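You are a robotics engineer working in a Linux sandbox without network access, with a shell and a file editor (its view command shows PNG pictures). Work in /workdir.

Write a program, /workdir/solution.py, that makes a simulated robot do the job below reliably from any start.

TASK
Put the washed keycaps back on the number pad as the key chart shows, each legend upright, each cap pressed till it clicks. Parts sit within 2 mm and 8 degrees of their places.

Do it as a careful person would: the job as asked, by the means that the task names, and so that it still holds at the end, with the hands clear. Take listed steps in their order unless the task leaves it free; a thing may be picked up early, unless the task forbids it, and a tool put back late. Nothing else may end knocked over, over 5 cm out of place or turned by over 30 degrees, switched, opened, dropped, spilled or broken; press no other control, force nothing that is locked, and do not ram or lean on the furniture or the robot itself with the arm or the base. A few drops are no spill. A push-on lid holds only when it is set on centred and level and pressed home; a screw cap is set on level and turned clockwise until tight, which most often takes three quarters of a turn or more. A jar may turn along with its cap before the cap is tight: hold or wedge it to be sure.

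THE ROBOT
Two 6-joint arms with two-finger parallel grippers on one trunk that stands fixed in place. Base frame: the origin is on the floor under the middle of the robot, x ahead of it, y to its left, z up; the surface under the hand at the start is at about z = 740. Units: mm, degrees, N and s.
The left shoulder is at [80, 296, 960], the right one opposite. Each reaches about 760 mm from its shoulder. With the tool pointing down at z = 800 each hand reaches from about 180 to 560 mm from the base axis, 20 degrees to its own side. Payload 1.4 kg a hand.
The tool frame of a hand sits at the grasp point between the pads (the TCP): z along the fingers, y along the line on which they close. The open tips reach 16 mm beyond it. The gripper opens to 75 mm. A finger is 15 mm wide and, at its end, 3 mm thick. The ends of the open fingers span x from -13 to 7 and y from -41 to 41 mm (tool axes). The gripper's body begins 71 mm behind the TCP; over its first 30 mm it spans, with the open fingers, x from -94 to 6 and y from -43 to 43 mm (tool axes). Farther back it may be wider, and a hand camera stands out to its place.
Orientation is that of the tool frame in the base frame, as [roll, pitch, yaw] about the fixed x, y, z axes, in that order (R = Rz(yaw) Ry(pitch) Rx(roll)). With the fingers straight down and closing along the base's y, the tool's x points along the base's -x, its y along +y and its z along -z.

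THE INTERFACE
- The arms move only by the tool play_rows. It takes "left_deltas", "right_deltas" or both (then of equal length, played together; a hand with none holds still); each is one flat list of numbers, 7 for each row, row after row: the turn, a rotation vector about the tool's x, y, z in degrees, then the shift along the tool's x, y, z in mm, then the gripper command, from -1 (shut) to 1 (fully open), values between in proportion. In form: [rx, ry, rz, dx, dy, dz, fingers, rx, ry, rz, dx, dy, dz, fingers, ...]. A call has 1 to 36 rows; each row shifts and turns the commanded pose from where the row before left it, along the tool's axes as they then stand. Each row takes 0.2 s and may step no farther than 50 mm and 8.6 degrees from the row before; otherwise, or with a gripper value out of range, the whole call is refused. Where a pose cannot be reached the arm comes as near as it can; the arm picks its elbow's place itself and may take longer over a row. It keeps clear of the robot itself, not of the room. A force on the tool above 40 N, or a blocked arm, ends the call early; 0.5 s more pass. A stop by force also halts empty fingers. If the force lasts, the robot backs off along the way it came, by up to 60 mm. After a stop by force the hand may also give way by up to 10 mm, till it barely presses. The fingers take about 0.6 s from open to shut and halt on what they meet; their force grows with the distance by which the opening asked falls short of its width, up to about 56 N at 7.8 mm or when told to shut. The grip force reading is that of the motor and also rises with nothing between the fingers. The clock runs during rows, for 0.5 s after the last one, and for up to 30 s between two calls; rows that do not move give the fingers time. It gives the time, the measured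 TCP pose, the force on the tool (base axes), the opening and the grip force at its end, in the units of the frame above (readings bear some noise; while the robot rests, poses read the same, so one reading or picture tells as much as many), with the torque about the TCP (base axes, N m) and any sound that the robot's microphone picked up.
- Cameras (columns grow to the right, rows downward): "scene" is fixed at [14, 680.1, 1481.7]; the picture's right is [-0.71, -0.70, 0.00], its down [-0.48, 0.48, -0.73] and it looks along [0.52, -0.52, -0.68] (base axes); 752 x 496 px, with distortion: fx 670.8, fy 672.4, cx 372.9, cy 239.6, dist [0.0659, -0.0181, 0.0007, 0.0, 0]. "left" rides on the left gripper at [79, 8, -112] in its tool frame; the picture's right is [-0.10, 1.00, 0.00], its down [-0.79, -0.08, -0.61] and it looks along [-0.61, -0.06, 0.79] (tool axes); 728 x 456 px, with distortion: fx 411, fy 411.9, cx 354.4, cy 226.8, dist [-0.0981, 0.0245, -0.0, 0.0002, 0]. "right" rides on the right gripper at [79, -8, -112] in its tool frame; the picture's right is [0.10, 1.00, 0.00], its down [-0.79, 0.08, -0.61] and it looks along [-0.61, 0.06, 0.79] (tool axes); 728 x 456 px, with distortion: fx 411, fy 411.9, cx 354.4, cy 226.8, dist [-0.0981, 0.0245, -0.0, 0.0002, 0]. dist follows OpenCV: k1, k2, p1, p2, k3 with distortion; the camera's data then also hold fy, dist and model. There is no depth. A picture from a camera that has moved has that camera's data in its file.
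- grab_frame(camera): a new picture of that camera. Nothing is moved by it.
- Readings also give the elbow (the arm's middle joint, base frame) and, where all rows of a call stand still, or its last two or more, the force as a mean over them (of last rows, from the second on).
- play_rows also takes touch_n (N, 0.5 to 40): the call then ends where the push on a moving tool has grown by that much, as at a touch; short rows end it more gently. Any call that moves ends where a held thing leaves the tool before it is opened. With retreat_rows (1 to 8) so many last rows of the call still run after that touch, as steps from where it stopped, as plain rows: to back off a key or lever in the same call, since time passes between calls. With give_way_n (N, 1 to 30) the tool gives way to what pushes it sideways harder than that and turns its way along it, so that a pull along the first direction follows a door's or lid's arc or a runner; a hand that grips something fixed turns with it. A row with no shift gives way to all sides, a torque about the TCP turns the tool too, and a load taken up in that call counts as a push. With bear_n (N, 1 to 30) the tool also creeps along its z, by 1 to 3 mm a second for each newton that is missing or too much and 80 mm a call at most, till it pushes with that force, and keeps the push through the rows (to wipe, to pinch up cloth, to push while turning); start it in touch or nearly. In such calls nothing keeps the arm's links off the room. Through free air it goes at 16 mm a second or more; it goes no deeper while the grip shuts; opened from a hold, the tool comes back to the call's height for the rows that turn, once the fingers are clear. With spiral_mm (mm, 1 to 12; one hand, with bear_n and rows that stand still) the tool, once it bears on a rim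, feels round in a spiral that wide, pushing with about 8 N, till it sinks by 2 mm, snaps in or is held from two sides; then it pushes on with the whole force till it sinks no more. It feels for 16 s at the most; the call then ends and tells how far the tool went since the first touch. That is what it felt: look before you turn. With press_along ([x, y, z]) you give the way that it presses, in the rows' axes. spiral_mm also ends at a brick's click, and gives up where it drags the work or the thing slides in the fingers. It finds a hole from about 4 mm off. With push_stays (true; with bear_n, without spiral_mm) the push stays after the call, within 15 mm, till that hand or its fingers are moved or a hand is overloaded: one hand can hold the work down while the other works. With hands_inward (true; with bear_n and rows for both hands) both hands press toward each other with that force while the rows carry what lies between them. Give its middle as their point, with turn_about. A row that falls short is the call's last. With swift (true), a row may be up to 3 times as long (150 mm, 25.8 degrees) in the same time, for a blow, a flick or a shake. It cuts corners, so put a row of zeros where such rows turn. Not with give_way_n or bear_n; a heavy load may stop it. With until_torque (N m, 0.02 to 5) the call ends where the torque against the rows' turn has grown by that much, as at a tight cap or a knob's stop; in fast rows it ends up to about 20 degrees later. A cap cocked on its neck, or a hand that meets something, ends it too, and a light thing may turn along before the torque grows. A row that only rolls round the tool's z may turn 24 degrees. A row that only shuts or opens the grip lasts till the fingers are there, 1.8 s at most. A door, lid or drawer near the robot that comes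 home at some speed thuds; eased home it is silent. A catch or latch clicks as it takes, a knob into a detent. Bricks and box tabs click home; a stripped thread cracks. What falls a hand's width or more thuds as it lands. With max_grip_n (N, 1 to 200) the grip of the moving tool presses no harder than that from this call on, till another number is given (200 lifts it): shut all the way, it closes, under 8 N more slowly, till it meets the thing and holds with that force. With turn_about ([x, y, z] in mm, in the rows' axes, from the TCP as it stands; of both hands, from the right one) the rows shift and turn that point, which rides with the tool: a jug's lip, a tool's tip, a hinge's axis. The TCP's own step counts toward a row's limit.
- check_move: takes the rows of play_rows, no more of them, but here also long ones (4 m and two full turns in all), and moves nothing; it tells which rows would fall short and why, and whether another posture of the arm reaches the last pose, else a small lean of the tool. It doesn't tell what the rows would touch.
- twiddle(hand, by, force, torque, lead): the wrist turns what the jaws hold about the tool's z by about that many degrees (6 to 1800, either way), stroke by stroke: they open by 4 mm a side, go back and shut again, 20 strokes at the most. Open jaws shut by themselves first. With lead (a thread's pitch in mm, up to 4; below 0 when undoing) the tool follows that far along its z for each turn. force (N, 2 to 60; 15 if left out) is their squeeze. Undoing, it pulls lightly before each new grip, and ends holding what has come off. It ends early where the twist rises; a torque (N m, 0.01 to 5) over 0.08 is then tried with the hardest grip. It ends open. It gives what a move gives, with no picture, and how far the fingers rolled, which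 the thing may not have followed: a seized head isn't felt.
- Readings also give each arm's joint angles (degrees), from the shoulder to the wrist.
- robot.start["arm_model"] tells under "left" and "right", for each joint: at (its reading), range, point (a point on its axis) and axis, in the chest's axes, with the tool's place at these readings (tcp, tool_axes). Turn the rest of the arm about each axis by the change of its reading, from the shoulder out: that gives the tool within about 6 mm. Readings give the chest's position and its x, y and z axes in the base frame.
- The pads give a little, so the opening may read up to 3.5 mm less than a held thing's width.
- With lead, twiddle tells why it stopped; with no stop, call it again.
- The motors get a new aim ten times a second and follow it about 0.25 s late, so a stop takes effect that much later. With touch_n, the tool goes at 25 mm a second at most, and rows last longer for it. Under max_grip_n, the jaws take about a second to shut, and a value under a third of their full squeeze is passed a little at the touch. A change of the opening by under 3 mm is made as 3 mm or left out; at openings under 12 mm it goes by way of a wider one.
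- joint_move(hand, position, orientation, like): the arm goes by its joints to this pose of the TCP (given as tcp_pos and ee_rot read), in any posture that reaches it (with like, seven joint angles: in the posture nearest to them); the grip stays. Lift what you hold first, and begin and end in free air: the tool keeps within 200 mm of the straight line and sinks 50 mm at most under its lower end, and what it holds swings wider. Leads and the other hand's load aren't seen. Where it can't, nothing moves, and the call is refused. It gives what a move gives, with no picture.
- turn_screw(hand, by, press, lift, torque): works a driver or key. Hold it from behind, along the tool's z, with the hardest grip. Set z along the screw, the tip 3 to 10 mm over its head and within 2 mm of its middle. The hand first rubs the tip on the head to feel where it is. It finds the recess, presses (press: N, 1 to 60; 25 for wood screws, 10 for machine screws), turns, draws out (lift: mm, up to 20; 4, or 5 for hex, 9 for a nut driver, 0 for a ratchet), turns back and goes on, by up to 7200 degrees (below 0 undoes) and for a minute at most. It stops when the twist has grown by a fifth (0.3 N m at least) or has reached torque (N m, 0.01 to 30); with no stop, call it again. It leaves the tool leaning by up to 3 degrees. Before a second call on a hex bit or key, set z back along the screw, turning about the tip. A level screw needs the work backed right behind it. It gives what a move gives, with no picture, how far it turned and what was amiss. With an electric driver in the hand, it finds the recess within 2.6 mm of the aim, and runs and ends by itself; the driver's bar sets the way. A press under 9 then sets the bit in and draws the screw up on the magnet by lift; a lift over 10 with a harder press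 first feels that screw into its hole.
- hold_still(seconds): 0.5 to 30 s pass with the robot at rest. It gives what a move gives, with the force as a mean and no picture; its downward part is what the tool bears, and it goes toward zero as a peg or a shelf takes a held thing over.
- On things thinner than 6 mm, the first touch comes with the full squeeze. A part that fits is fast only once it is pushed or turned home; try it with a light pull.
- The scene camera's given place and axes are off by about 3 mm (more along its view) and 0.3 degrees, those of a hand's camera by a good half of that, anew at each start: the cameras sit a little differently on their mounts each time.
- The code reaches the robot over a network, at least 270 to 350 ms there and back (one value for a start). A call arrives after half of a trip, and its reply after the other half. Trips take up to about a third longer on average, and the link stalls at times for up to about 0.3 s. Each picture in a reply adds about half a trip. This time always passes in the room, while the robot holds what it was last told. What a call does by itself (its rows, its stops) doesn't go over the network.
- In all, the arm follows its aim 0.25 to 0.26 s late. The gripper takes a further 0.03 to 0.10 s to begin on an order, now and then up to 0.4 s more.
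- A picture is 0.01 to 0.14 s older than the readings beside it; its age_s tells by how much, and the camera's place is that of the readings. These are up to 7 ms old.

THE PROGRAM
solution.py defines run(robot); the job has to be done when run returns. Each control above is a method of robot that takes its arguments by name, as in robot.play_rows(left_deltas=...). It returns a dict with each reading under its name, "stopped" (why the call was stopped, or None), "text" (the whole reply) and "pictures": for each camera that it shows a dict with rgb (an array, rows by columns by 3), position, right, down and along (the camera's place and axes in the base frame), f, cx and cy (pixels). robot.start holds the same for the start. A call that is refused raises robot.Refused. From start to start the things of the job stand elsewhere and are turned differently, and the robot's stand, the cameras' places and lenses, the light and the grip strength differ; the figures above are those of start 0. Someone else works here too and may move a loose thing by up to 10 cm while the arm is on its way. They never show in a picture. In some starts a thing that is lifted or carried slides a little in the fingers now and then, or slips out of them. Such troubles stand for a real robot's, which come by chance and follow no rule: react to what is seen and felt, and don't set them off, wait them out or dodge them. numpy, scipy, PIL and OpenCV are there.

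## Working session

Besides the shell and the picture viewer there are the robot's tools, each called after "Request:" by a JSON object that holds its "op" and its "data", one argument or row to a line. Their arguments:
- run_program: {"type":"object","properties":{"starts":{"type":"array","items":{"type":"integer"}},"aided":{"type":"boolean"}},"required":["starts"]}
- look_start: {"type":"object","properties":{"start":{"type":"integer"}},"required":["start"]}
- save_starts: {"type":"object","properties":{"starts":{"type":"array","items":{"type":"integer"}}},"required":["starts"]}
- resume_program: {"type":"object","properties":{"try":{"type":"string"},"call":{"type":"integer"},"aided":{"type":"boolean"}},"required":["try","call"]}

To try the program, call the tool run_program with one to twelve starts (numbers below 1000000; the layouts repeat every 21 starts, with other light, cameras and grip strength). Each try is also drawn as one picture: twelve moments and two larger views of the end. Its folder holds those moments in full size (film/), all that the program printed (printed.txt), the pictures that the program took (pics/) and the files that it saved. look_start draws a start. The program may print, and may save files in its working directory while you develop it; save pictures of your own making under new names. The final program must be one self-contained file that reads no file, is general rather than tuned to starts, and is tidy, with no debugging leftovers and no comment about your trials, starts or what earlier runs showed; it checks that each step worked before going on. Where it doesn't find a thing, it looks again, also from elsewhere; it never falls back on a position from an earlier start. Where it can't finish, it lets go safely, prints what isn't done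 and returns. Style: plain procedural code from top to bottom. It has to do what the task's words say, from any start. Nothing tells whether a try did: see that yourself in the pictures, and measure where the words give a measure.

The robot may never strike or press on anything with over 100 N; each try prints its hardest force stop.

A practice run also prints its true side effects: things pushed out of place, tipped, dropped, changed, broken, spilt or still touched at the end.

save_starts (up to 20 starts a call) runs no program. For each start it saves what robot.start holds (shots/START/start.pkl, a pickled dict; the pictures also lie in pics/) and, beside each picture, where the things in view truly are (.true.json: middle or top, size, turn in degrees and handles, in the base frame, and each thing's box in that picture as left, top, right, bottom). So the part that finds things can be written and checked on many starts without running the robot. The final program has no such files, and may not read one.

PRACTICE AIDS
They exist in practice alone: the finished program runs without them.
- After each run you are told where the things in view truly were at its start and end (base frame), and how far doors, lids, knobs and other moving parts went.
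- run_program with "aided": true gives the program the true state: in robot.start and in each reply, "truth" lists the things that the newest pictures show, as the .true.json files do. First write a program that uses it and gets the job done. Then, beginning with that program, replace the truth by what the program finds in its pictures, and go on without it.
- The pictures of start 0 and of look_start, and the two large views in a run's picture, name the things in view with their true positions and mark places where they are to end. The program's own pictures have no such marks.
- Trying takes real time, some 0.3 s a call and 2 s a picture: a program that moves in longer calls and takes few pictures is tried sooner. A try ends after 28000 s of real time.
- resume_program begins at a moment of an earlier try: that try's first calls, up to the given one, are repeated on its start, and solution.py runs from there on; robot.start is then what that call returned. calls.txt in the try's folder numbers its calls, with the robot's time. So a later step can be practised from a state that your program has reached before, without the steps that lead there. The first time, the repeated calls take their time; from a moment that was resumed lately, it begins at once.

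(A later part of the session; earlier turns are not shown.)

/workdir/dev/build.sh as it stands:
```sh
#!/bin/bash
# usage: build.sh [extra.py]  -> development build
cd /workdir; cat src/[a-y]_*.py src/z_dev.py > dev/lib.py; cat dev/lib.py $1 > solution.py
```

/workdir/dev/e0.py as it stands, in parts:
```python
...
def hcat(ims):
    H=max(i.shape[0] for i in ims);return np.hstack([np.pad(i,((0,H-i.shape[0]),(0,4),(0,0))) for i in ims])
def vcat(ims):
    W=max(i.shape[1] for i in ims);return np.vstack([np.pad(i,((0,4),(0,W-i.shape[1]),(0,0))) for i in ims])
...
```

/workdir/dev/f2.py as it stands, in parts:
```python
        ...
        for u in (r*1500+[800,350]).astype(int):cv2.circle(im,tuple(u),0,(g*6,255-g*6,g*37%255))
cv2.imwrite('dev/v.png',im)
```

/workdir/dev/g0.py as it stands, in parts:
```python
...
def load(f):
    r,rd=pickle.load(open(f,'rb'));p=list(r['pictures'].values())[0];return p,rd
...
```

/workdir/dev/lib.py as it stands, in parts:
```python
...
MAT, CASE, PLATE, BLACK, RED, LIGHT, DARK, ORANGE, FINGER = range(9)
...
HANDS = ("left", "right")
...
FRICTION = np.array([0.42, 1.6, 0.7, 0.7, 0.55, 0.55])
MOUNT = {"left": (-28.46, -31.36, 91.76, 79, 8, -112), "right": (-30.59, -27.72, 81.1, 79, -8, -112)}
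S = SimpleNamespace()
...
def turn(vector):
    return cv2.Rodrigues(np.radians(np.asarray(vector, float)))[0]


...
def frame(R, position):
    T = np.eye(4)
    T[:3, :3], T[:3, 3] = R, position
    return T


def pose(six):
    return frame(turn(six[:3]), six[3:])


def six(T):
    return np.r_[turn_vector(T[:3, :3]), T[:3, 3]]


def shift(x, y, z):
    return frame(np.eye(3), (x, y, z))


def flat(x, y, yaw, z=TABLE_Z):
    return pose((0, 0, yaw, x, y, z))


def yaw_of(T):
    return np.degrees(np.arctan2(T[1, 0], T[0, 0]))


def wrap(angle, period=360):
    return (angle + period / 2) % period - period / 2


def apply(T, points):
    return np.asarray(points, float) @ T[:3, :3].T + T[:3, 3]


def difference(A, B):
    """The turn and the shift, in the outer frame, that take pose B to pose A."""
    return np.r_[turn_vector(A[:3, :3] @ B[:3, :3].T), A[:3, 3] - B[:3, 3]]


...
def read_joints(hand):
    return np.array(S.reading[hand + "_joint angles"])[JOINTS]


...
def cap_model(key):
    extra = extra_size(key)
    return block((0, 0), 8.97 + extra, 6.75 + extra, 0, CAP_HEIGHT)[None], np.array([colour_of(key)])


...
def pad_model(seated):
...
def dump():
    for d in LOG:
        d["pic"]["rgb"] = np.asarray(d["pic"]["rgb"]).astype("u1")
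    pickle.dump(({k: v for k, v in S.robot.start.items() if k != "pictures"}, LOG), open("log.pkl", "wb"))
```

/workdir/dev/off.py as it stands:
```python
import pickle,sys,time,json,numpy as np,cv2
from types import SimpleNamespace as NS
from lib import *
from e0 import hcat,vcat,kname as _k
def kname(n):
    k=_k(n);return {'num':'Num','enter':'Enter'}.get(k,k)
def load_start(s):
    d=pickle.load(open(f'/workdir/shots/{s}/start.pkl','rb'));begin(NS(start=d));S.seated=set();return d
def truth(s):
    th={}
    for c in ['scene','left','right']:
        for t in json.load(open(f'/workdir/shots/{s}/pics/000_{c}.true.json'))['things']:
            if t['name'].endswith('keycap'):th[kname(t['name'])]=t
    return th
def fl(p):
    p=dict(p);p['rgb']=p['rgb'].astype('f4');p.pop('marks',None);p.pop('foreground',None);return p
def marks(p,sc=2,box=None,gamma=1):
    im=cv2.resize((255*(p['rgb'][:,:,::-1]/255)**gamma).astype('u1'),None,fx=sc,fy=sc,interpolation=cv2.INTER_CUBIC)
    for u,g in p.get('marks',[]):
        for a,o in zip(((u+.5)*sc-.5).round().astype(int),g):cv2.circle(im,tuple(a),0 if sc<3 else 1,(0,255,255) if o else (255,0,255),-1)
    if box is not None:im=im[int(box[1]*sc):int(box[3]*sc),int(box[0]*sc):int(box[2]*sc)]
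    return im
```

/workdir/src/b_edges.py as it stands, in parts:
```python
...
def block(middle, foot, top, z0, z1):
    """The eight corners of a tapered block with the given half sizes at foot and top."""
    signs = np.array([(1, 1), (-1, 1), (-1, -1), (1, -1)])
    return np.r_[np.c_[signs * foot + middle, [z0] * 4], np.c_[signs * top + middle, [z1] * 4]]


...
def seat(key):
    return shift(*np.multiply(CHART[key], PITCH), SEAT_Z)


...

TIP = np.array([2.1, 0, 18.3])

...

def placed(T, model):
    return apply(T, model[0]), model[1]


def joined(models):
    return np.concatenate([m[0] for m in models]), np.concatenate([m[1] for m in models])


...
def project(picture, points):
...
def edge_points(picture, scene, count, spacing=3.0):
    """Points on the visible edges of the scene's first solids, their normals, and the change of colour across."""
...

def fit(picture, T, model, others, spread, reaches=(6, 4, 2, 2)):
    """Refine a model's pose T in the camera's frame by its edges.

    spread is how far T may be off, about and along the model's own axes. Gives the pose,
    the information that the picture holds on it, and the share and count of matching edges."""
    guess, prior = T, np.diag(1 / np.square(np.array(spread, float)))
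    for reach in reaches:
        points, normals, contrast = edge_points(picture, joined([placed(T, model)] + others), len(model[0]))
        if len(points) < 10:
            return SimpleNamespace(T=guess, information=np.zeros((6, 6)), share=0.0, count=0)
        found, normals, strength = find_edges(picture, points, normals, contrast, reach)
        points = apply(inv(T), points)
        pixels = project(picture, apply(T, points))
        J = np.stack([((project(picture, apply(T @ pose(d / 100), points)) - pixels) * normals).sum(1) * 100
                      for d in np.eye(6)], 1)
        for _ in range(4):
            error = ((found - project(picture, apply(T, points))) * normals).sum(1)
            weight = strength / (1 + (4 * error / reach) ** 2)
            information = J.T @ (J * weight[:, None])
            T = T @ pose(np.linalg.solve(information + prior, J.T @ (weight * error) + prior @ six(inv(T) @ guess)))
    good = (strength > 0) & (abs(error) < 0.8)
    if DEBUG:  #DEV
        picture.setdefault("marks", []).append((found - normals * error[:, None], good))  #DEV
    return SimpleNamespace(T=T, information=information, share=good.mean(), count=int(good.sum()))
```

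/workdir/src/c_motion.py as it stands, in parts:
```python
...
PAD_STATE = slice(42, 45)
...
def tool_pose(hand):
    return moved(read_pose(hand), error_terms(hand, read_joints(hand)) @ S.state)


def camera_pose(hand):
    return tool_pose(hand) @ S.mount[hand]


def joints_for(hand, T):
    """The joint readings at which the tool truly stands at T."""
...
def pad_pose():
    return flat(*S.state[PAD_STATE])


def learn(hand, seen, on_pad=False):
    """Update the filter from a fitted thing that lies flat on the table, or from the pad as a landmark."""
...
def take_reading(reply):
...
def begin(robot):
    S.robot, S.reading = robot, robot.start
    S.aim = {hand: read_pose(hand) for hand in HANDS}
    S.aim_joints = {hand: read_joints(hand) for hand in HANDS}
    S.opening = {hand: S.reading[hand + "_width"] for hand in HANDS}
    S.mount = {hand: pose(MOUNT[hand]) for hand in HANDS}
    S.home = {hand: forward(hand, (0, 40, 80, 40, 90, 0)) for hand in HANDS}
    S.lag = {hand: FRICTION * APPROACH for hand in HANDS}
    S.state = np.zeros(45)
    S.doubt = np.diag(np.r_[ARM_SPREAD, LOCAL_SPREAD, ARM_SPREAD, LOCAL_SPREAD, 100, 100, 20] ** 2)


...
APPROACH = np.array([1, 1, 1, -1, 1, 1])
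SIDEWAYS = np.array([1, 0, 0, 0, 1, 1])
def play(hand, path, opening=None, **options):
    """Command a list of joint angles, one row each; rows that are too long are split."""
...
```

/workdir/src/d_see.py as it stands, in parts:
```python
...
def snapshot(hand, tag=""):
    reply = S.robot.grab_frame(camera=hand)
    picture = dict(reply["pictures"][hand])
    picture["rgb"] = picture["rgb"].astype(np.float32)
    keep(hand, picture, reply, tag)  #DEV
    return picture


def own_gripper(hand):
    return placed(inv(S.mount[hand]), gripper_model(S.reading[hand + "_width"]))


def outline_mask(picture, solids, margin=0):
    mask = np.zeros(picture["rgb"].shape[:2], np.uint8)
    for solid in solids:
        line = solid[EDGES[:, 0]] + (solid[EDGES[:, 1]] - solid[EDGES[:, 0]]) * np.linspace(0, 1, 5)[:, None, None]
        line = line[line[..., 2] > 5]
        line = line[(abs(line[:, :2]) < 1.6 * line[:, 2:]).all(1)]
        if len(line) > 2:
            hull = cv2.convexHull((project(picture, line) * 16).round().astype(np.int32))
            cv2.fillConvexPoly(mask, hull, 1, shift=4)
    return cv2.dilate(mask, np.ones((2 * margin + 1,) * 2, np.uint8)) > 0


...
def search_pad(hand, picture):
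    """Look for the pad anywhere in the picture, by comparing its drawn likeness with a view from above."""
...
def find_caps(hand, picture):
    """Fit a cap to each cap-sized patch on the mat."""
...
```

```bash
cd /workdir && python3 - <<'E'
import re
s=open('src/b_edges.py').read()
a=s.index('TIP = np.array');b=s.index('def placed')
s=s[:a]+'''TIP = np.array([6.4, 0, 15.0])


def gripper_model(width):
    """Both fingers and the gripper's body, in the tool frame."""
    solids = []
    for inner in (-width / 2 - 1e-3, width / 2 + 1e-3):
        rings = [[(front, inner, z), (back, inner, z),
                  (back, inner + np.sign(inner) * thick, z), (front, inner + np.sign(inner) * thick, z)]
                 for front, back, thick, z in ((6.4, -5.3, 2.75, 14.8), (6.2, -25.4, 7.56, -11.3), (7, -42.8, 23.95, -53.2))]
        solids += [rings[1] + rings[0], rings[2] + rings[1]]
    half = (50, 62)
    solids.append(block((-44, 0), half, half, -85, -57))
    return np.array(solids, float), np.full(5, FINGER)


'''+s[b:]
open('src/b_edges.py','w').write(s)
s=open('src/d_see.py').read()
s=s.replace('''def outline_mask(''','''def calibrate(hand, picture):
    """Find how the camera truly sits on the hand, from the outline of the open fingers."""
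    solids, colours = gripper_model(S.reading[hand + "_width"])
    given = inv(pose(MOUNT[hand]))
    seen = fit(picture, given, (solids[:4], colours[:4]), [placed(given, (solids[4:], colours[4:]))],
               (0.1, 0.1, 0.1, 4, 4, 4), (12, 8, 5, 3, 2, 2))
    if seen.count > S.calibrated[hand]:
        S.mount[hand], S.calibrated[hand] = inv(seen.T), seen.count
    return seen


def outline_mask(''')
open('src/d_see.py','w').write(s)
s=open('src/c_motion.py').read()
s=s.replace('''    S.home =''','''    S.calibrated = {hand: 0 for hand in HANDS}
    S.seated = set()
    S.home =''')
open('src/c_motion.py','w').write(s)
E
cat >> dev/f3.py <<'E'
pickle.dump(m,open('dev/m.pkl','wb'))
E
python3 dev/f3.py >/dev/null; dev/build.sh; cat > dev/t2.py <<'E'
from off import *
m=pickle.load(open('dev/m.pkl','rb'));g=0
for s in range(20):
    d=load_start(s)
    for h in HANDS:
        c=calibrate(h,fl(d['pictures'][h]));e=six(pose(MOUNT[h])@c.T)
        print('%d%s %.2f %d'%(s,h[0],c.share,c.count),(apply(pose(e),TIP)-apply(pose(m[g]),TIP)).round(1),end=' | ' if g%4<3 else '\n');g+=1
load_start(0);am,log=pickle.load(open('runs/004_start0/log.pkl','rb'));h='left'
for i in list(range(0,46,5))+[47,48,49,50]:
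    take_reading(log[i]['r']);c=calibrate(h,fl(log[i]['pic']));print(i,'%.2f'%c.share,c.count,apply(pose(MOUNT[h])@c.T,TIP)-TIP)
E
python3 dev/t2.py
```

```text
0l 0.84 216 [-0.2  0.   0.4] | 0r 0.82 221 [-0.1  0.   0.2] | 1l 0.88 237 [-0.2  0.1  0.7] | 1r 0.86 224 [-0.4 -0.1  1.3]
2l 0.82 226 [-0.2 -0.   0.3] | 2r 0.86 240 [-1.1  0.4  1.5] | 3l 0.89 236 [-0.1 -0.   0.5] | 3r 0.85 235 [-0.2  0.1  0.7]
4l 0.83 222 [-0.2  0.   0.8] | 4r 0.86 237 [-0.2  0.   0.9] | 5l 0.89 236 [-0.2  0.   0.5] | 5r 0.89 235 [-1.6  0.8  2.6]
6l 0.85 232 [-0.2  0.   0.6] | 6r 0.88 240 [-0.2 -0.1 -0.1] | 7l 0.88 237 [-0.5  0.   0.8] | 7r 0.89 231 [-1.6  0.8  2.7]
8l 0.90 237 [-0.2  0.2  0.5] | 8r 0.87 241 [-0.1 -0.   0.5] | 9l 0.87 235 [-0.2  0.   0.5] | 9r 0.86 221 [-0.3 -0.1  0.5]
10l 0.86 232 [-0.3  0.1  0.7] | 10r 0.87 229 [-0.1 -0.   0.2] | 11l 0.85 229 [-0.2  0.   0.3] | 11r 0.91 242 [-0.4  0.   0.1]
12l 0.88 234 [-0.3  0.   1. ] | 12r 0.83 222 [-0.3  0.   0.8] | 13l 0.82 226 [-0.1  0.  -0. ] | 13r 0.86 235 [-0.8  0.4  1.1]
14l 0.89 238 [-0.1  0.   0.4] | 14r 0.85 227 [-0.2  0.   0.7] | 15l 0.88 243 [-0.2  0.   0.7] | 15r 0.85 223 [-0.1  0.1  0.8]
16l 0.89 236 [-0.3  0.   0.9] | 16r 0.90 234 [-0.4  0.   0.8] | 17l 0.82 222 [-0.3  0.1  0.3] | 17r 0.88 234 [-1.2  0.6  2. ]
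18l 0.90 235 [-0.4  0.   1.1] | 18r 0.84 228 [-0.3 -0.   0.7] | 19l 0.89 235 [-0.1  0.   0.5] | 19r 0.85 236 [-0.2 -0.   0.6]
0 0.90 230 [-4.32  1.2   4.45]
5 0.89 229 [-4.32  1.2   4.46]
10 0.89 229 [-4.32  1.2   4.48]
15 0.90 230 [-4.31  1.2   4.45]
20 0.90 230 [-4.31  1.21  4.43]
25 0.90 230 [-4.32  1.19  4.42]
30 0.89 228 [-4.32  1.21  4.41]
35 0.85 218 [-4.35  1.19  4.39]
40 0.89 229 [-4.36  1.22  4.51]
45 0.80 205 [-4.34  1.19  4.42]
47 0.83 207 [-4.4   1.17  4.49]
48 0.80 196 [-4.02  1.2   3.63]
49 0.80 196 [-3.76  1.21  3.01]
50 0.73 212 [-2.99  1.26  1.9 ]
```

```bash
cd /workdir && cat >> src/c_motion.py <<'E'
def grip_pose(tilt, ahead, height):
    """The tool's pose over a point: leaning outwards, the fingers' lowest corners so far ahead and above."""
    R = turn((0, 180 - tilt, 0))
    return frame(R, (ahead, 0, height) - R @ TIP)


def travel(hand, T, opening=None):
    """Go to a pose by the joints, at an even pace."""
    q, start = joints_for(hand, T), S.aim_joints[hand]
    steps = int(abs(q - start).max() / 4) + 2
    return play(hand, [start + (q - start) * (1 - np.cos(a)) / 2 for a in np.linspace(0, np.pi, steps + 1)[1:]], opening)


def settle(hand, T, rise, opening=None):
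    """Come down on a pose from above, so that each joint ends on the same side of its friction."""
    q, top, lag = joints_for(hand, T), joints_for(hand, shift(0, 0, rise) @ T), S.lag[hand]
    back = top - FRICTION * APPROACH * (1 + 1.2 * SIDEWAYS)
    ready = np.where(SIDEWAYS, q + lag, top)
    path = [back, back, (back + ready) / 2, ready] + [ready + (q + lag - ready) * part for part in (0.5, 0.8, 0.95, 1, 1)]
    play(hand, path, opening)
    S.lag[hand] = lag + 0.6 * np.clip(q - read_joints(hand), -1, 1)


E
cat > src/z_dev.py <<'E'
DEBUG = True
import pickle, time, copy
np.set_printoptions(precision=2, suppress=True, linewidth=200)
LOG = []
class Counter:
    def __init__(self, robot, n=0, start=None):
        self.r, self.n, self.Refused, self.truth = robot, n, robot.Refused, robot.start.get("truth")
        self.start = dict(start or {}, **robot.start)
        if start: self.start.update({k: start[k] for k in ("arm_model", "chest position")})
    def __getattr__(self, name):
        def call(**k):
            self.n += 1
            r = getattr(self.r, name)(**k)
            if r.get("truth"): self.truth = r["truth"]
            return r
        return call
def true_of(word):
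    return [(t["name"][:-7], t.get("centre"), t.get("yaw"), {k: v for k, v in t.items() if k not in ("name", "centre", "yaw", "size", "box")}) for t in S.robot.truth or [] if word in t["name"]]
def trace(hand, n):
    r = S.reading
    extra = [l for l in r["text"].split("\n") if not l.startswith(("left", "right", "chest", "time_s"))]
    print("   #%d t %.0f %s %2d rows p" % (S.robot.n, r["time_s"], hand[0], n), r[hand + "_tcp_pos"], "aim-q", S.aim_joints[hand] - read_joints(hand), "F", r[hand + "_force"], "w", r[hand + "_width"], r[hand + "_finger_force"], extra or "", flush=True)
def keep(hand, picture, reply, tag=""):
    picture["n"] = len(LOG)
    LOG.append(dict(h=hand, pic=picture, call=S.robot.n, truth=reply.get("truth"), tag=tag, r={k: v for k, v in S.reading.items() if k not in ("pictures", "truth")}, state=S.state.copy(), mount=S.mount[hand].copy(), aim=dict(S.aim_joints), seated=set(S.seated)))
def plain_start():
    return {k: v for k, v in S.robot.start.items() if k not in ("pictures", "truth")}
def dump():
    for d in LOG:
        d["pic"]["rgb"] = np.asarray(d["pic"]["rgb"]).astype("u1")
        d["pic"].pop("foreground", None)
    pickle.dump((plain_start(), LOG), open("log.pkl", "wb"))
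def checkpoint():
    d = {k: v for k, v in vars(S).items() if k != "robot"}
    d["reading"] = {k: v for k, v in S.reading.items() if k not in ("pictures", "truth")}
    pickle.dump((plain_start(), d), open("ck%d.pkl" % S.robot.n, "wb"))
    print("checkpoint", S.robot.n, flush=True)
def restore(robot, folder, n):
    start, d = pickle.load(open("/workdir/runs/%s/ck%d.pkl" % (folder, n), "rb"))
    vars(S).update(d)
    S.robot = Counter(robot, n, start)
E
cat > dev/x1.py <<'E'
def look_pad(h,tag=''):
    p=snapshot(h,tag);s=fit(p,inv(camera_pose(h))@pad_pose(),pad_model(S.seated),[own_gripper(h)]+S.extra,(2,2,2,5,5,5))
    print('pad %.2f %d'%(s.share,s.count),difference(camera_pose(h)@s.T,pad_pose()))
    if s.share>.5:learn(h,s,True)
    return p
def look_cap(h,T,key):
    p=snapshot(h);c=min(find_caps(h,p),key=lambda c:norm((camera_pose(h)@c.T)[:2,3]-T[:2,3]))
    z=(camera_pose(h)@c.T)[2,3];learn(h,c);F=camera_pose(h)@c.T
    N=flat(F[0,3],F[1,3],yaw_of(T)+wrap(yaw_of(F)-yaw_of(T),90));print('cap %.2f'%c.share,difference(N,T),'z %.1f %.1f'%(z,F[2,3]));return N
def in_hand(h,G,key,tag=''):
    p=snapshot(h,tag);s=fit(p,inv(S.mount[h])@inv(G),cap_model(key),[own_gripper(h)],(10,10,10,3,3,3),(8,5,3,2,2))
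    G2=inv(S.mount[h]@s.T);print('held %.2f %d'%(s.share,s.count),six(G@inv(G2)),'sd',np.sqrt(np.diag(inv(s.information+1e-6*np.eye(6)))));return G2
def main(robot):
    begin(Counter(robot));h='left';S.extra=[]
    p=dict(robot.start['pictures'][h]);p['rgb']=p['rgb'].astype('f4');calibrate(h,p)
    travel(h,flat(470,120,-20)@grip_pose(10,0,130))
    p=snapshot(h);s=search_pad(h,p);T=camera_pose(h)@s.T;S.state[PAD_STATE]=T[0,3],T[1,3],yaw_of(T);learn(h,s,True)
    travel(h,pad_pose()@grip_pose(28,0,70));look_pad(h)
    C=flat(542,310,-12);G=grip_pose(28,-2,5)
    travel(h,shift(0,0,50)@C@G,40);C=look_cap(h,C,'3')
    for k in range(2):
        settle(h,shift(0,0,15)@C@G,12);C=look_cap(h,C,'3');print('err',difference(tool_pose(h),shift(0,0,15)@C@G))
    S.C=C;checkpoint()
    for hz in(8,6.5,5,3.5,2):
        G=grip_pose(28,-2,hz)
        settle(h,C@G,12,36);C=look_cap(h,C,'3');print('err',difference(tool_pose(h),C@G))
        G=inv(C)@tool_pose(h);print('tip',apply(G,TIP))
        q=S.aim_joints[h]
        play(h,[q]*6,0,max_grip_n=20);G=in_hand(h,G,'3');print(true_of('three'))
        play(h,[q+(joints_for(h,shift(0,0,20)@C@G)-S.lag[h]-q)*a for a in(.3,.6,.8,1,1)]);G=in_hand(h,G,'3');print(true_of('three'))
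        if hz==5:S.G=G;checkpoint()
        settle(h,shift(0,0,.5)@C@G,12);G=in_hand(h,G,'3');play(h,[S.aim_joints[h]]*3,36)
        C=look_cap(h,C,'3')
def run(robot):
    try:main(robot)
    finally:dump()
E
dev/build.sh dev/x1.py
```

```text
(no output)
```

Request:
{"op": "run_program", "data": {
  "starts": [0],
  "aided": true
}}

```text
start 0: the program ran to its end; ended at 96 s after 60 calls; force stops 0; side effects: none; picture: runs/008_start0/film.png
truly, at the start (base frame, mm): num lock keycap middle [635.0, 254.0, 746.0], turned 15.0 degrees; slash keycap middle [377.0, 325.0, 746.0], turned 52.0 degrees; star keycap middle [479.0, 14.0, 746.0], turned -69.0 degrees; minus keycap middle [410.0, 136.0, 746.0], turned -19.0 degrees; digit seven keycap middle [592.0, -151.0, 746.0], turned 129.0 degrees; digit eight keycap middle [533.0, 415.0, 746.0], turned -42.0 degrees; digit nine keycap middle [354.0, 164.0, 746.0], turned 82.0 degrees; plus keycap middle [273.0, 6.0, 746.0], turned 119.0 degrees; digit four keycap middle [642.0, 459.0, 746.0], turned 68.0 degrees; digit five keycap middle [565.0, -191.0, 746.0], turned -156.0 degrees; digit six keycap middle [453.0, 396.0, 746.0], turned -145.0 degrees; digit one keycap middle [352.0, 258.0, 746.0], turned -70.0 degrees; digit two keycap middle [518.0, 38.0, 746.0], turned -160.0 degrees; digit three keycap middle [542.0, 310.0, 746.0], turned -102.0 degrees; enter keycap middle [513.0, 242.0, 746.0], turned -4.0 degrees; digit zero keycap middle [399.0, 227.0, 746.0], turned -49.0 degrees
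truly, at the end (base frame, mm): slash keycap middle [377.0, 325.0, 746.0], turned 52.0 degrees; star keycap middle [479.0, 14.0, 746.0], turned -69.0 degrees; minus keycap middle [410.0, 136.0, 746.0], turned -19.0 degrees; digit seven keycap middle [592.0, -151.0, 746.0], turned 129.0 degrees; digit eight keycap middle [533.0, 415.0, 746.0], turned -42.0 degrees; digit nine keycap middle [354.0, 164.0, 746.0], turned 82.0 degrees; plus keycap middle [273.0, 6.0, 746.0], turned 119.0 degrees; digit four keycap middle [642.0, 459.0, 746.0], turned 68.0 degrees; digit five keycap middle [565.0, -191.0, 746.0], turned -156.0 degrees; digit six keycap middle [453.0, 396.0, 746.0], turned -145.0 degrees; digit one keycap middle [352.0, 258.0, 746.0], turned -70.0 degrees; digit two keycap middle [518.0, 38.0, 746.0], turned -160.0 degrees; digit three keycap middle [536.0, 309.0, 746.0], turned -86.0 degrees; enter keycap middle [513.0, 242.0, 746.0], turned -4.0 degrees; digit zero keycap middle [399.0, 227.0, 746.0], turned -49.0 degrees; decimal point keycap middle [603.0, 10.0, 746.0], turned -142.0 degrees
5 -3.4   0.22  0.  ] z 740.9 740.2
   #41 t 68 l 10 rows p [535.7, 311.0, 769.8] aim-q [ 0.38  1.3   0.64 -0.63  0.23  0.45] F [0.0, 1.6, 3.3] w 35.5 0.0 
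cap 0.98 [ 0.    0.    1.47  0.72 -0.    0.  ] z 739.7 739.8
err [ 0.18 -0.36 -1.45  1.9   0.42  0.99]
tip [-0.09  0.72  4.5 ]
   #43 t 72 l  6 rows p [535.0, 310.7, 768.2] aim-q [ 0.38  1.1   0.54 -0.53  0.33  0.45] F [-1.8, 0.5, 3.5] w 16.6 16.3 
held 0.82 41 [-1.78 -0.43 -3.99  1.26  0.23  1.54] sd [1.48 2.13 1.44 1.86 0.13 0.96]
[('digit three', [539.0, 309.0, 746.0], -102.0, {'tilt': 0, 'foot_top_z': [740.0, 753.0]})]
   #45 t 75 l  5 rows p [531.2, 314.5, 785.1] aim-q [ 0.43 -1.66 -0.51  0.27  0.54  0.4 ] F [-0.7, 1.1, -4.6] w 16.6 16.6 
held 0.87 45 [-1.64 -1.35 -2.11  0.53 -0.17 -0.24] sd [1.43 2.32 1.18 1.83 0.13 0.99]
[('digit three', [534.0, 314.0, 762.0], -98.0, {'tilt': 2, 'foot_top_z': [755.0, 768.0]})]
   #47 t 78 l  9 rows p [533.1, 308.3, 767.6] aim-q [ 0.39  1.25  0.46 -0.93  0.47  0.44] F [-2.0, 0.6, 2.9] w 16.6 17.0 
held 0.88 42 [ 1.67  0.87  2.72 -0.9   0.26  0.51] sd [1.43 2.06 1.47 1.67 0.13 0.89]
   #49 t 80 l  3 rows p [534.7, 308.2, 768.0] aim-q [ 0.29  1.25  0.46 -0.43  0.47  0.34] F [-0.4, 0.1, 1.9] w 36.5 0.1 
cap 0.88 [ 0.    0.    5.4  -2.13 -0.7   0.  ] z 739.5 739.9
   #51 t 84 l  9 rows p [532.5, 309.3, 767.0] aim-q [ 0.32  1.23  0.5  -0.69  0.31  0.38] F [0.7, 0.8, 2.1] w 36.5 0.1 
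cap 0.95 [ 0.    0.    1.43 -0.26  0.2   0.  ] z 740.5 740.1
err [ 0.02 -0.13 -1.27  1.1  -0.41 -0.08]
tip [-0.85 -0.41  1.92]
   #53 t 88 l  6 rows p [531.9, 309.1, 765.3] aim-q [ 0.32  1.03  0.4  -0.49  0.41  0.38] F [0.2, -0.1, 3.8] w 16.8 16.2 
held 0.86 43 [-3.65 -0.29 -5.94  0.96 -0.83  2.06] sd [1.21 2.14 1.   1.93 0.14 0.98]
[('digit three', [537.0, 308.0, 746.0], -98.0, {'tilt': 1, 'foot_top_z': [740.0, 753.0]})]
   #55 t 90 l  5 rows p [528.1, 313.0, 781.2] aim-q [ 0.53 -1.64 -0.43  0.07  0.76  0.58] F [0.6, 1.4, -3.5] w 16.8 17.0 
held 0.94 46 [-0.19 -0.62 -0.24  0.4  -0.01 -0.2 ] sd [1.18 2.25 0.99 2.   0.15 1.03]
[('digit three', [532.0, 313.0, 761.0], -93.0, {'tilt': 2, 'foot_top_z': [755.0, 768.0]})]
   #57 t 93 l  9 rows p [533.4, 307.9, 766.4] aim-q [ 0.34  1.29  0.69 -0.63  0.51  0.5 ] F [0.8, 1.9, 2.8] w 16.8 16.7 
held 0.91 39 [ 1.23  0.27  2.08 -0.36  0.15  0.18] sd [1.69 2.09 1.84 1.93 0.17 0.98]
   #59 t 96 l  3 rows p [533.0, 307.6, 765.9] aim-q [ 0.34  1.19  0.59 -0.63  0.51  0.3 ] F [-1.4, 0.7, 2.6] w 35.7 0.0 
cap 0.96 [0.   0.   8.97 0.31 0.14 0.  ] z 739.5 739.9
```

```bash
cd /workdir && head -48 runs/008_start0/printed.txt | cut -c1-170; cat > dev/sh.py <<'E'
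from off import *
# sh.py rundir cols scale x0,y0,x1,y1 idx...
st,log=pickle.load(open(sys.argv[1]+'/log.pkl','rb'));cols=int(sys.argv[2]);sc=float(sys.argv[3]);box=[int(v) for v in sys.argv[4].split(',')];ims=[]
for a in sys.argv[5:]:
    raw=a.endswith('r');a=a.rstrip('r')
    d=[x for x in log if x['call']==int(a[1:])][0] if a[0]=='c' else log[int(a)]
    p=dict(d['pic'])
    if raw:p.pop('marks',None)
    im=marks(p,sc,box,.75);cv2.putText(im,'%s c%d %s'%(a,d['call'],d['tag']),(3,14),0,.45,(255,255,255));ims.append(im)
while len(ims)%cols:ims.append(ims[0]*0)
cv2.imwrite('dev/v.png',vcat([hcat(ims[i:i+cols]) for i in range(0,len(ims),cols)]))
E
rm -f dev/v.png; python3 dev/sh.py runs/008_start0 4 3 300,150,410,250 c12 c14 c16 c18 c32 c34 c36 c38 c52 c54 c56 c56r
```

```text
   #1 t 3 l 11 rows p [468.5, 123.3, 891.4] aim-q [ 0.47  1.58 -1.47 -0.3   0.42 -0.68] F [-9.5, 5.0, -1.3] w 75.0 0.1 
   #3 t 8 l 12 rows p [510.6, 142.1, 815.4] aim-q [-0.32 -1.8   0.79 -1.1   0.79  0.67] F [8.0, -4.6, -1.6] w 75.0 0.1 
pad 0.38 475 [-0.81  0.14  0.16 -5.53  0.41  6.96]
   #5 t 11 l 10 rows p [535.8, 308.6, 805.4] aim-q [-0.44 -1.1   0.7  -1.05 -0.73 -0.68] F [4.6, -0.2, -1.4] w 39.9 0.0 
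cap 0.96 [ 0.    0.    3.41 -2.15  3.13  0.  ] z 749.4 740.4
   #7 t 15 l  9 rows p [537.2, 314.6, 783.8] aim-q [ 0.37  1.24  0.84 -0.91  0.42  0.44] F [-0.2, 2.6, 2.4] w 39.9 0.1 
cap 1.00 [ 0.    0.    1.46 -0.78 -2.9   0.  ] z 739.7 739.9
err [-0.1   0.38 -0.99 -0.02  2.97 -1.67]
   #9 t 18 l 10 rows p [536.3, 311.4, 784.5] aim-q [ 0.39  1.36  0.49 -0.52  0.54  0.57] F [0.7, 0.5, 3.7] w 39.9 0.0 
cap 1.00 [ 0.    0.   -1.37 -0.31  0.03  0.  ] z 740.4 740.1
err [-0.02  0.01  1.21 -0.58 -0.21 -1.22]
checkpoint 10
   #11 t 22 l  9 rows p [537.0, 311.9, 773.2] aim-q [ 0.45  1.29  0.6  -0.54  0.38  0.46] F [-0.4, 1.1, 3.8] w 35.9 0.0 
cap 0.88 [ 0.    0.   -1.34  1.06  0.25  0.  ] z 741.5 740.5
err [ 0.18 -0.07  1.29 -0.89  0.01 -1.25]
tip [-2.87 -0.06  6.76]
   #13 t 26 l  6 rows p [535.9, 312.0, 770.6] aim-q [ 0.45  0.99  0.5  -0.54  0.38  0.46] F [-3.4, 0.5, 2.0] w 15.3 16.0 
held 0.90 47 [ 1.09 -0.87 -1.31  0.53 -0.29  1.89] sd [1.11 2.23 1.25 1.81 0.12 0.97]
[('digit three', [542.0, 309.0, 747.0], -105.0, {'tilt': 1, 'foot_top_z': [740.0, 753.0]})]
   #15 t 29 l  5 rows p [534.6, 313.7, 788.8] aim-q [-0.38 -1.49 -0.77  0.53 -0.43  0.37] F [-1.3, -1.5, -3.8] w 15.3 16.7 
held 0.88 42 [-0.16 -0.96  0.21  0.6  -0.06 -0.32] sd [1.23 2.36 1.43 1.82 0.13 1.01]
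[('digit three', [540.0, 308.0, 763.0], -105.0, {'tilt': 1, 'foot_top_z': [756.0, 769.0]})]
   #17 t 32 l  9 rows p [535.9, 312.2, 770.5] aim-q [ 0.4   1.32  0.57 -0.7   0.45  0.4 ] F [-0.2, 1.3, 3.0] w 15.3 17.1 
held 0.94 45 [-0.19  0.53 -0.41 -0.36  0.07  0.19] sd [1.32 2.14 1.33 1.67 0.11 0.91]
   #19 t 34 l  3 rows p [535.8, 312.3, 770.3] aim-q [ 0.4   1.22  0.57 -0.7   0.35  0.4 ] F [-0.1, 1.0, 3.7] w 36.3 0.0 
cap 0.93 [ 0.    0.   -0.25 -1.94 -0.53  0.  ] z 739.5 739.9
   #21 t 38 l 10 rows p [536.1, 311.1, 772.1] aim-q [ 0.34  1.24  0.71 -0.82  0.34  0.52] F [0.2, 0.7, 2.1] w 36.3 0.0 
cap 0.83 [ 0.    0.   -1.24  0.16 -0.36  0.  ] z 739.4 739.8
err [ 0.19  0.06  0.97 -0.13  0.08  0.57]
tip [-2.17  0.12  7.07]
   #23 t 42 l  6 rows p [535.6, 311.1, 770.8] aim-q [ 0.34  1.04  0.71 -0.82  0.24  0.42] F [-2.3, 1.0, 3.1] w 15.1 17.0 
held 0.95 42 [ 0.21 -1.66 -1.89  0.63 -0.12  1.95] sd [1.46 2.24 1.35 1.67 0.11 0.93]
[('digit three', [541.0, 308.0, 747.0], -106.0, {'tilt': 1, 'foot_top_z': [740.0, 753.0]})]
   #25 t 44 l  5 rows p [533.2, 312.5, 786.1] aim-q [-0.05 -1.62 -0.92  0.81  0.34  0.73] F [-0.7, 0.5, -4.3] w 15.1 16.3 
held 0.89 40 [-0.46 -0.5  -0.59  0.3  -0.06 -0.19] sd [1.51 2.38 1.47 1.74 0.11 0.98]
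[('digit three', [536.0, 309.0, 760.0], -105.0, {'tilt': 2, 'foot_top_z': [753.0, 766.0]})]
   #27 t 47 l  9 rows p [536.7, 310.8, 770.6] aim-q [ 0.37  1.26  0.68 -0.59  0.5   0.35] F [-0.1, 1.1, 3.9] w 15.1 16.5 
held 0.98 43 [ 0.11  0.1   0.51 -0.17  0.07  0.1 ] sd [1.47 2.35 1.38 1.71 0.11 0.97]
   #29 t 50 l  3 rows p [536.0, 310.4, 769.3] aim-q [ 0.37  1.16  0.58 -0.59  0.5   0.45] F [-1.5, 1.0, 2.8] w 36.1 0.0 
cap 0.86 [ 0.    0.    0.01  0.58 -0.74  0.  ] z 739.9 740.0
   #31 t 53 l 10 rows p [535.2, 311.0, 769.1] aim-q [ 0.42  1.38  0.39 -0.66  0.4   0.47] F [-0.1, 0.4, 3.0] w 36.1 0.1 
cap 0.83 [ 0.    0.   -0.76 -0.17  0.25  0.  ] z 740.0 740.0
err [ 0.19  0.19  0.62 -1.49  0.42 -0.69]
tip [-3.61  0.16  4.3 ]
   #33 t 57 l  6 rows p [535.0, 310.5, 767.2] aim-q [ 0.42  1.08  0.39 -0.46  0.4   0.47] F [-3.2, 0.4, 3.0] w 16.6 16.2 
held 0.89 41 [-2.48 -1.4  -4.67  0.59 -0.44  2.1 ] sd [1.51 2.52 1.31 2.2  0.15 1.16]
[('digit three', [541.0, 308.0, 747.0], -104.0, {'tilt': 1, 'foot_top_z': [740.0, 753.0]})]
   #35 t 60 l  5 rows p [532.4, 314.5, 784.3] aim-q [ 0.47 -1.62 -0.47  0.32  0.61  0.71] F [-1.2, 0.8, -3.8] w 16.6 16.0 
```

View /workdir/dev/v.png

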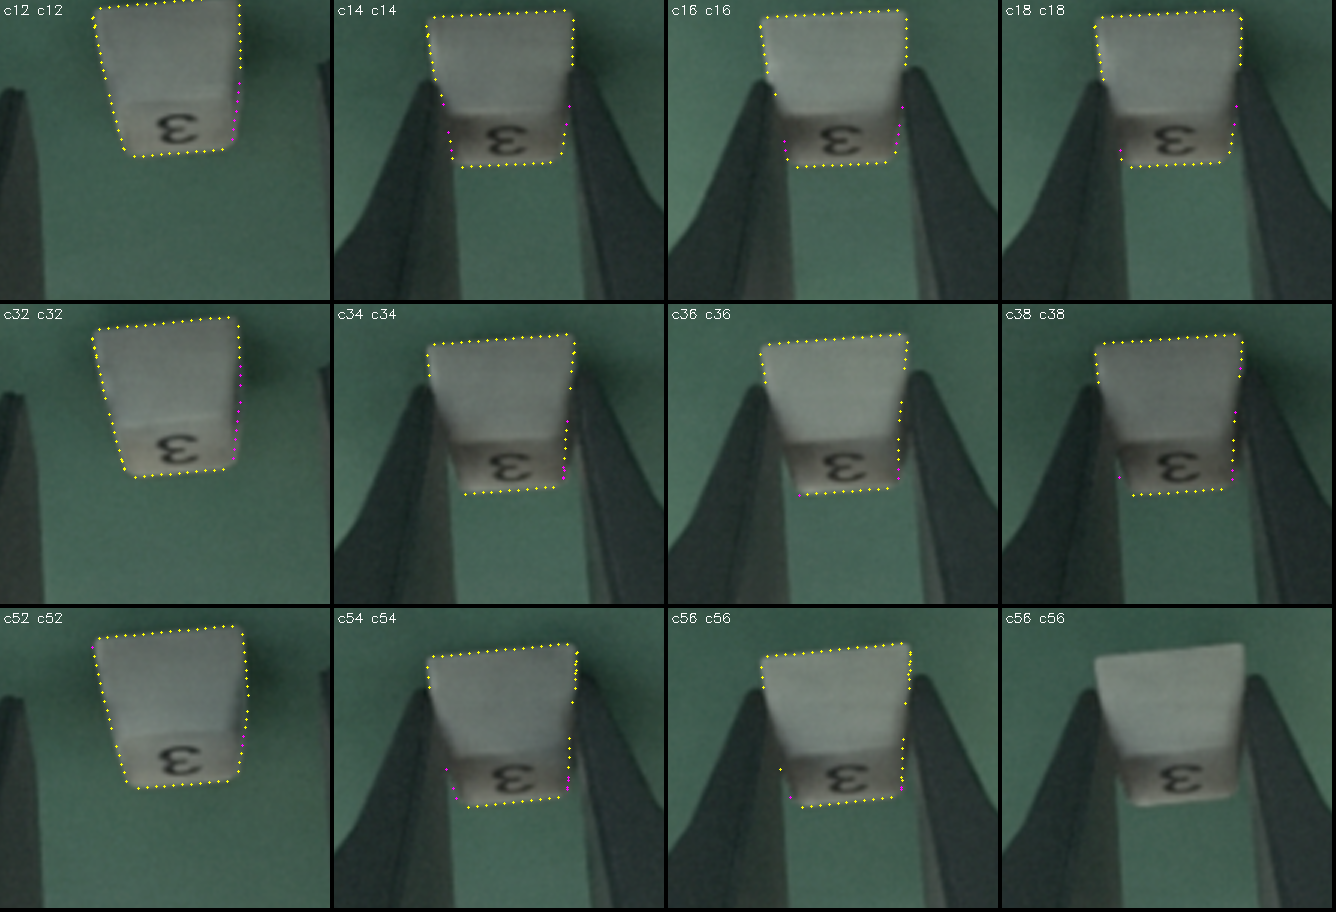

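```bash
cd /workdir && rm -f dev/v.png; python3 dev/sh.py runs/008_start0 2 2 200,60,530,300 c2 c4; cat > dev/t3.py <<'E'
from off import *
st,log=pickle.load(open('runs/008_start0/log.pkl','rb'));begin(NS(start=st));h='left'
for d in log[:2]:
    S.reading=d['r'];S.mount[h]=d['mount'];p=fl(d['pic']);s=search_pad(h,p);T=camera_pose(h)@s.T
    print(s.share,s.count,six(T),d['state'][42:],read_joints(h),p['age_s'])
E
python3 dev/t3.py
```

```text
0.8211206896551724 762 [ -4.56  -1.78   2.88 522.26 133.34 742.2 ] [0. 0. 0.] [23.1 41.9 66.6 61.7 90.2  4.2] 0.044
0.877831715210356 1085 [ -5.17  -2.25   1.99 524.76 140.76 748.17] [517.11 144.39   2.86] [19.7 37.6 94.9 19.9 96.1 19.7] 0.043
```

View /workdir/dev/v.png

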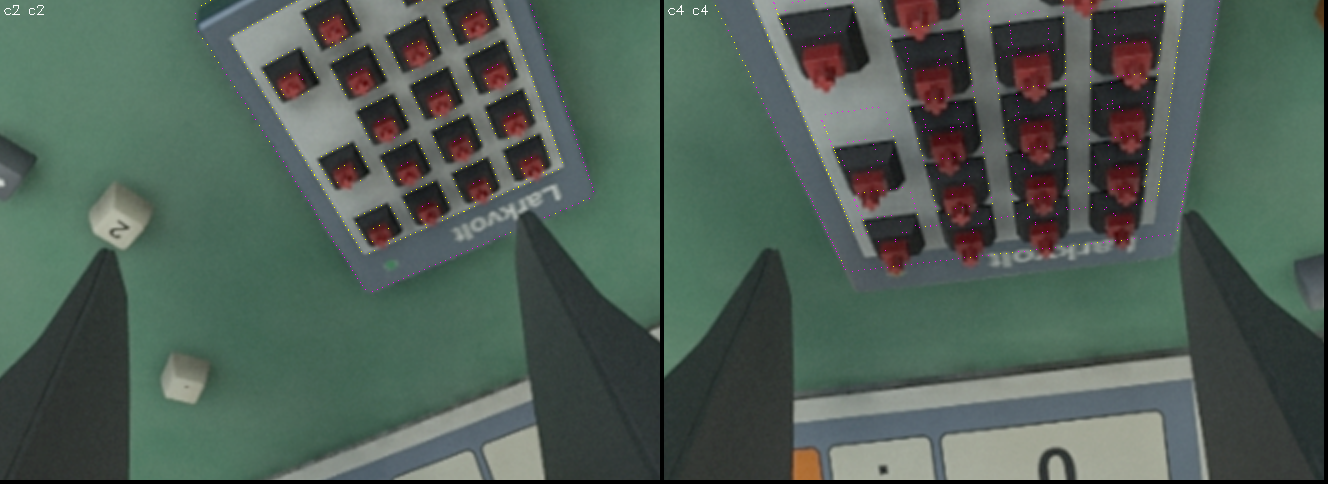

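```bash
cd /workdir && python3 - <<'E'
s=open('src/b_edges.py').read()
s=s.replace('''def fit(picture''','''def slid(picture, T, model, others, reach):
    """Slide a model across the picture, by up to so many pixels, to where its edges match best."""
    points, normals, contrast = edge_points(picture, joined([placed(T, model)] + others), len(model[0]), 5.0)
    if len(points) < 10:
        return T
    smooth = cv2.GaussianBlur(picture["rgb"], (0, 0), 1.2)
    steps = np.arange(-reach, reach + 0.1, 1.5)
    moves = np.dstack(np.meshgrid(steps, steps)).reshape(-1, 2)
    pixels = project(picture, points)[:, None] + moves
    ahead, behind = (cv2.remap(smooth, (pixels + side * normals[:, None, :2]).astype(np.float32), None,
                               cv2.INTER_LINEAR, borderMode=cv2.BORDER_REPLICATE) for side in (1.5, -1.5))
    match = np.tanh(np.einsum("nsc,nc->ns", ahead - behind, contrast / norm(contrast, axis=1)[:, None]) / 25).mean(0)
    return shift(*moves[match.argmax()] * points[:, 2].mean() / picture["f"], 0) @ T


def fit(picture''')
open('src/b_edges.py','w').write(s)
E
cat > dev/xl.py <<'E'
def look_pad(h,tag='',held=None,quiet=False):
    p=snapshot(h,tag);m=pad_model(S.seated);o=[own_gripper(h)]+([placed(inv(held[1]@S.mount[h]),cap_model(held[0]))] if held else [])
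    T=inv(camera_pose(h))@pad_pose();s=fit(p,slid(p,T,m,o,24),m,o,(2,2,2,5,5,5))
    if not quiet:print('pad %.2f %d'%(s.share,s.count),difference(camera_pose(h)@s.T,pad_pose()))
    if s.share>.5:learn(h,s,True)
    return p,s
def look_cap(h,T,key):
    p=snapshot(h);c=min(find_caps(h,p),key=lambda c:norm((camera_pose(h)@c.T)[:2,3]-T[:2,3]))
    z=(camera_pose(h)@c.T)[2,3];learn(h,c);F=camera_pose(h)@c.T
    N=flat(F[0,3],F[1,3],yaw_of(T)+wrap(yaw_of(F)-yaw_of(T),90));print('cap %.2f'%c.share,difference(N,T),'z %.1f %.1f'%(z,F[2,3]));return N
def in_hand(h,G,key,tag='',p=None,extra=[]):
    p=p or snapshot(h,tag);s=fit(p,inv(S.mount[h])@inv(G),cap_model(key),[own_gripper(h)]+extra,(4,4,4,2,2,2),(6,4,2,2))
    G2=inv(S.mount[h]@s.T);print('held %.2f %d'%(s.share,s.count),six(G@inv(G2)),'tip',apply(G2,TIP));return G2
def raise_by(h,mm):
    q=S.aim_joints[h];top=joints_for(h,shift(0,0,mm)@tool_pose(h))-S.lag[h]*(1-2*SIDEWAYS)
    play(h,[q+(top-q)*a for a in(.3,.6,.8,1,1)])
def tr(*words):
    print('      TRUTH',[(t['name'].replace('digit ','').replace(' keycap','').replace(' switch',''),t.get('centre'),t.get('yaw'),t.get('tilt'),t.get('foot_top_z')) for t in S.robot.truth or [] if any(w in t['name'] for w in words)])
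def run(robot):
    try:main(robot)
    finally:dump()
E
cat > dev/x2.py <<'E'
def main(robot):
    restore(robot,'008_start0',10);h='left';C=S.C;key='3'
    G=grip_pose(28,-2,8.5)
    settle(h,C@G,12,36);C=look_cap(h,C,key);G=inv(C)@tool_pose(h);print('tip',apply(G,TIP))
    play(h,[S.aim_joints[h]]*4);C2=look_cap(h,C,key);print('tip',apply(inv(C2)@tool_pose(h),TIP))
    play(h,[S.aim_joints[h]]*3,0,max_grip_n=30);G=in_hand(h,G,key)
    raise_by(h,50);G=in_hand(h,G,key)
    S.state[PAD_STATE]=519,147,1;S.doubt[42:,:]=0;S.doubt[:,42:]=0;S.doubt[42:,42:]=np.diag([25,25,9.])
    up=lambda z:pad_pose()@shift(0,0,z)@seat(key)@G
    travel(h,up(45));look_pad(h,held=(key,G))
    for z in(18,9,9):
        settle(h,up(z),10);p,s=look_pad(h,held=(key,G));print('rel',six(inv(seat(key))@inv(G@S.mount[h]@s.T)))
    S.G=G;checkpoint()
    q=S.aim_joints[h];dq=(joints_for(h,up(0))-joints_for(h,up(9)))/9*(1-SIDEWAYS)
    for d in(2,4,6,8,10,12,15,18,22,26,30):
        play(h,[q+dq*d]);p,s=look_pad(h,held=(key,G),quiet=True);G2=in_hand(h,G,key,p=p);print(d,'%.2f'%s.share,'rel',six(inv(seat(key))@inv(G@S.mount[h]@s.T)));tr('three')
    play(h,[q+dq*8]*2,22);raise_by(h,30);look_pad(h);tr('three')
E
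cat dev/xl.py dev/x2.py > /tmp/x.py; dev/build.sh /tmp/x.py
```

```text
(no output)
```

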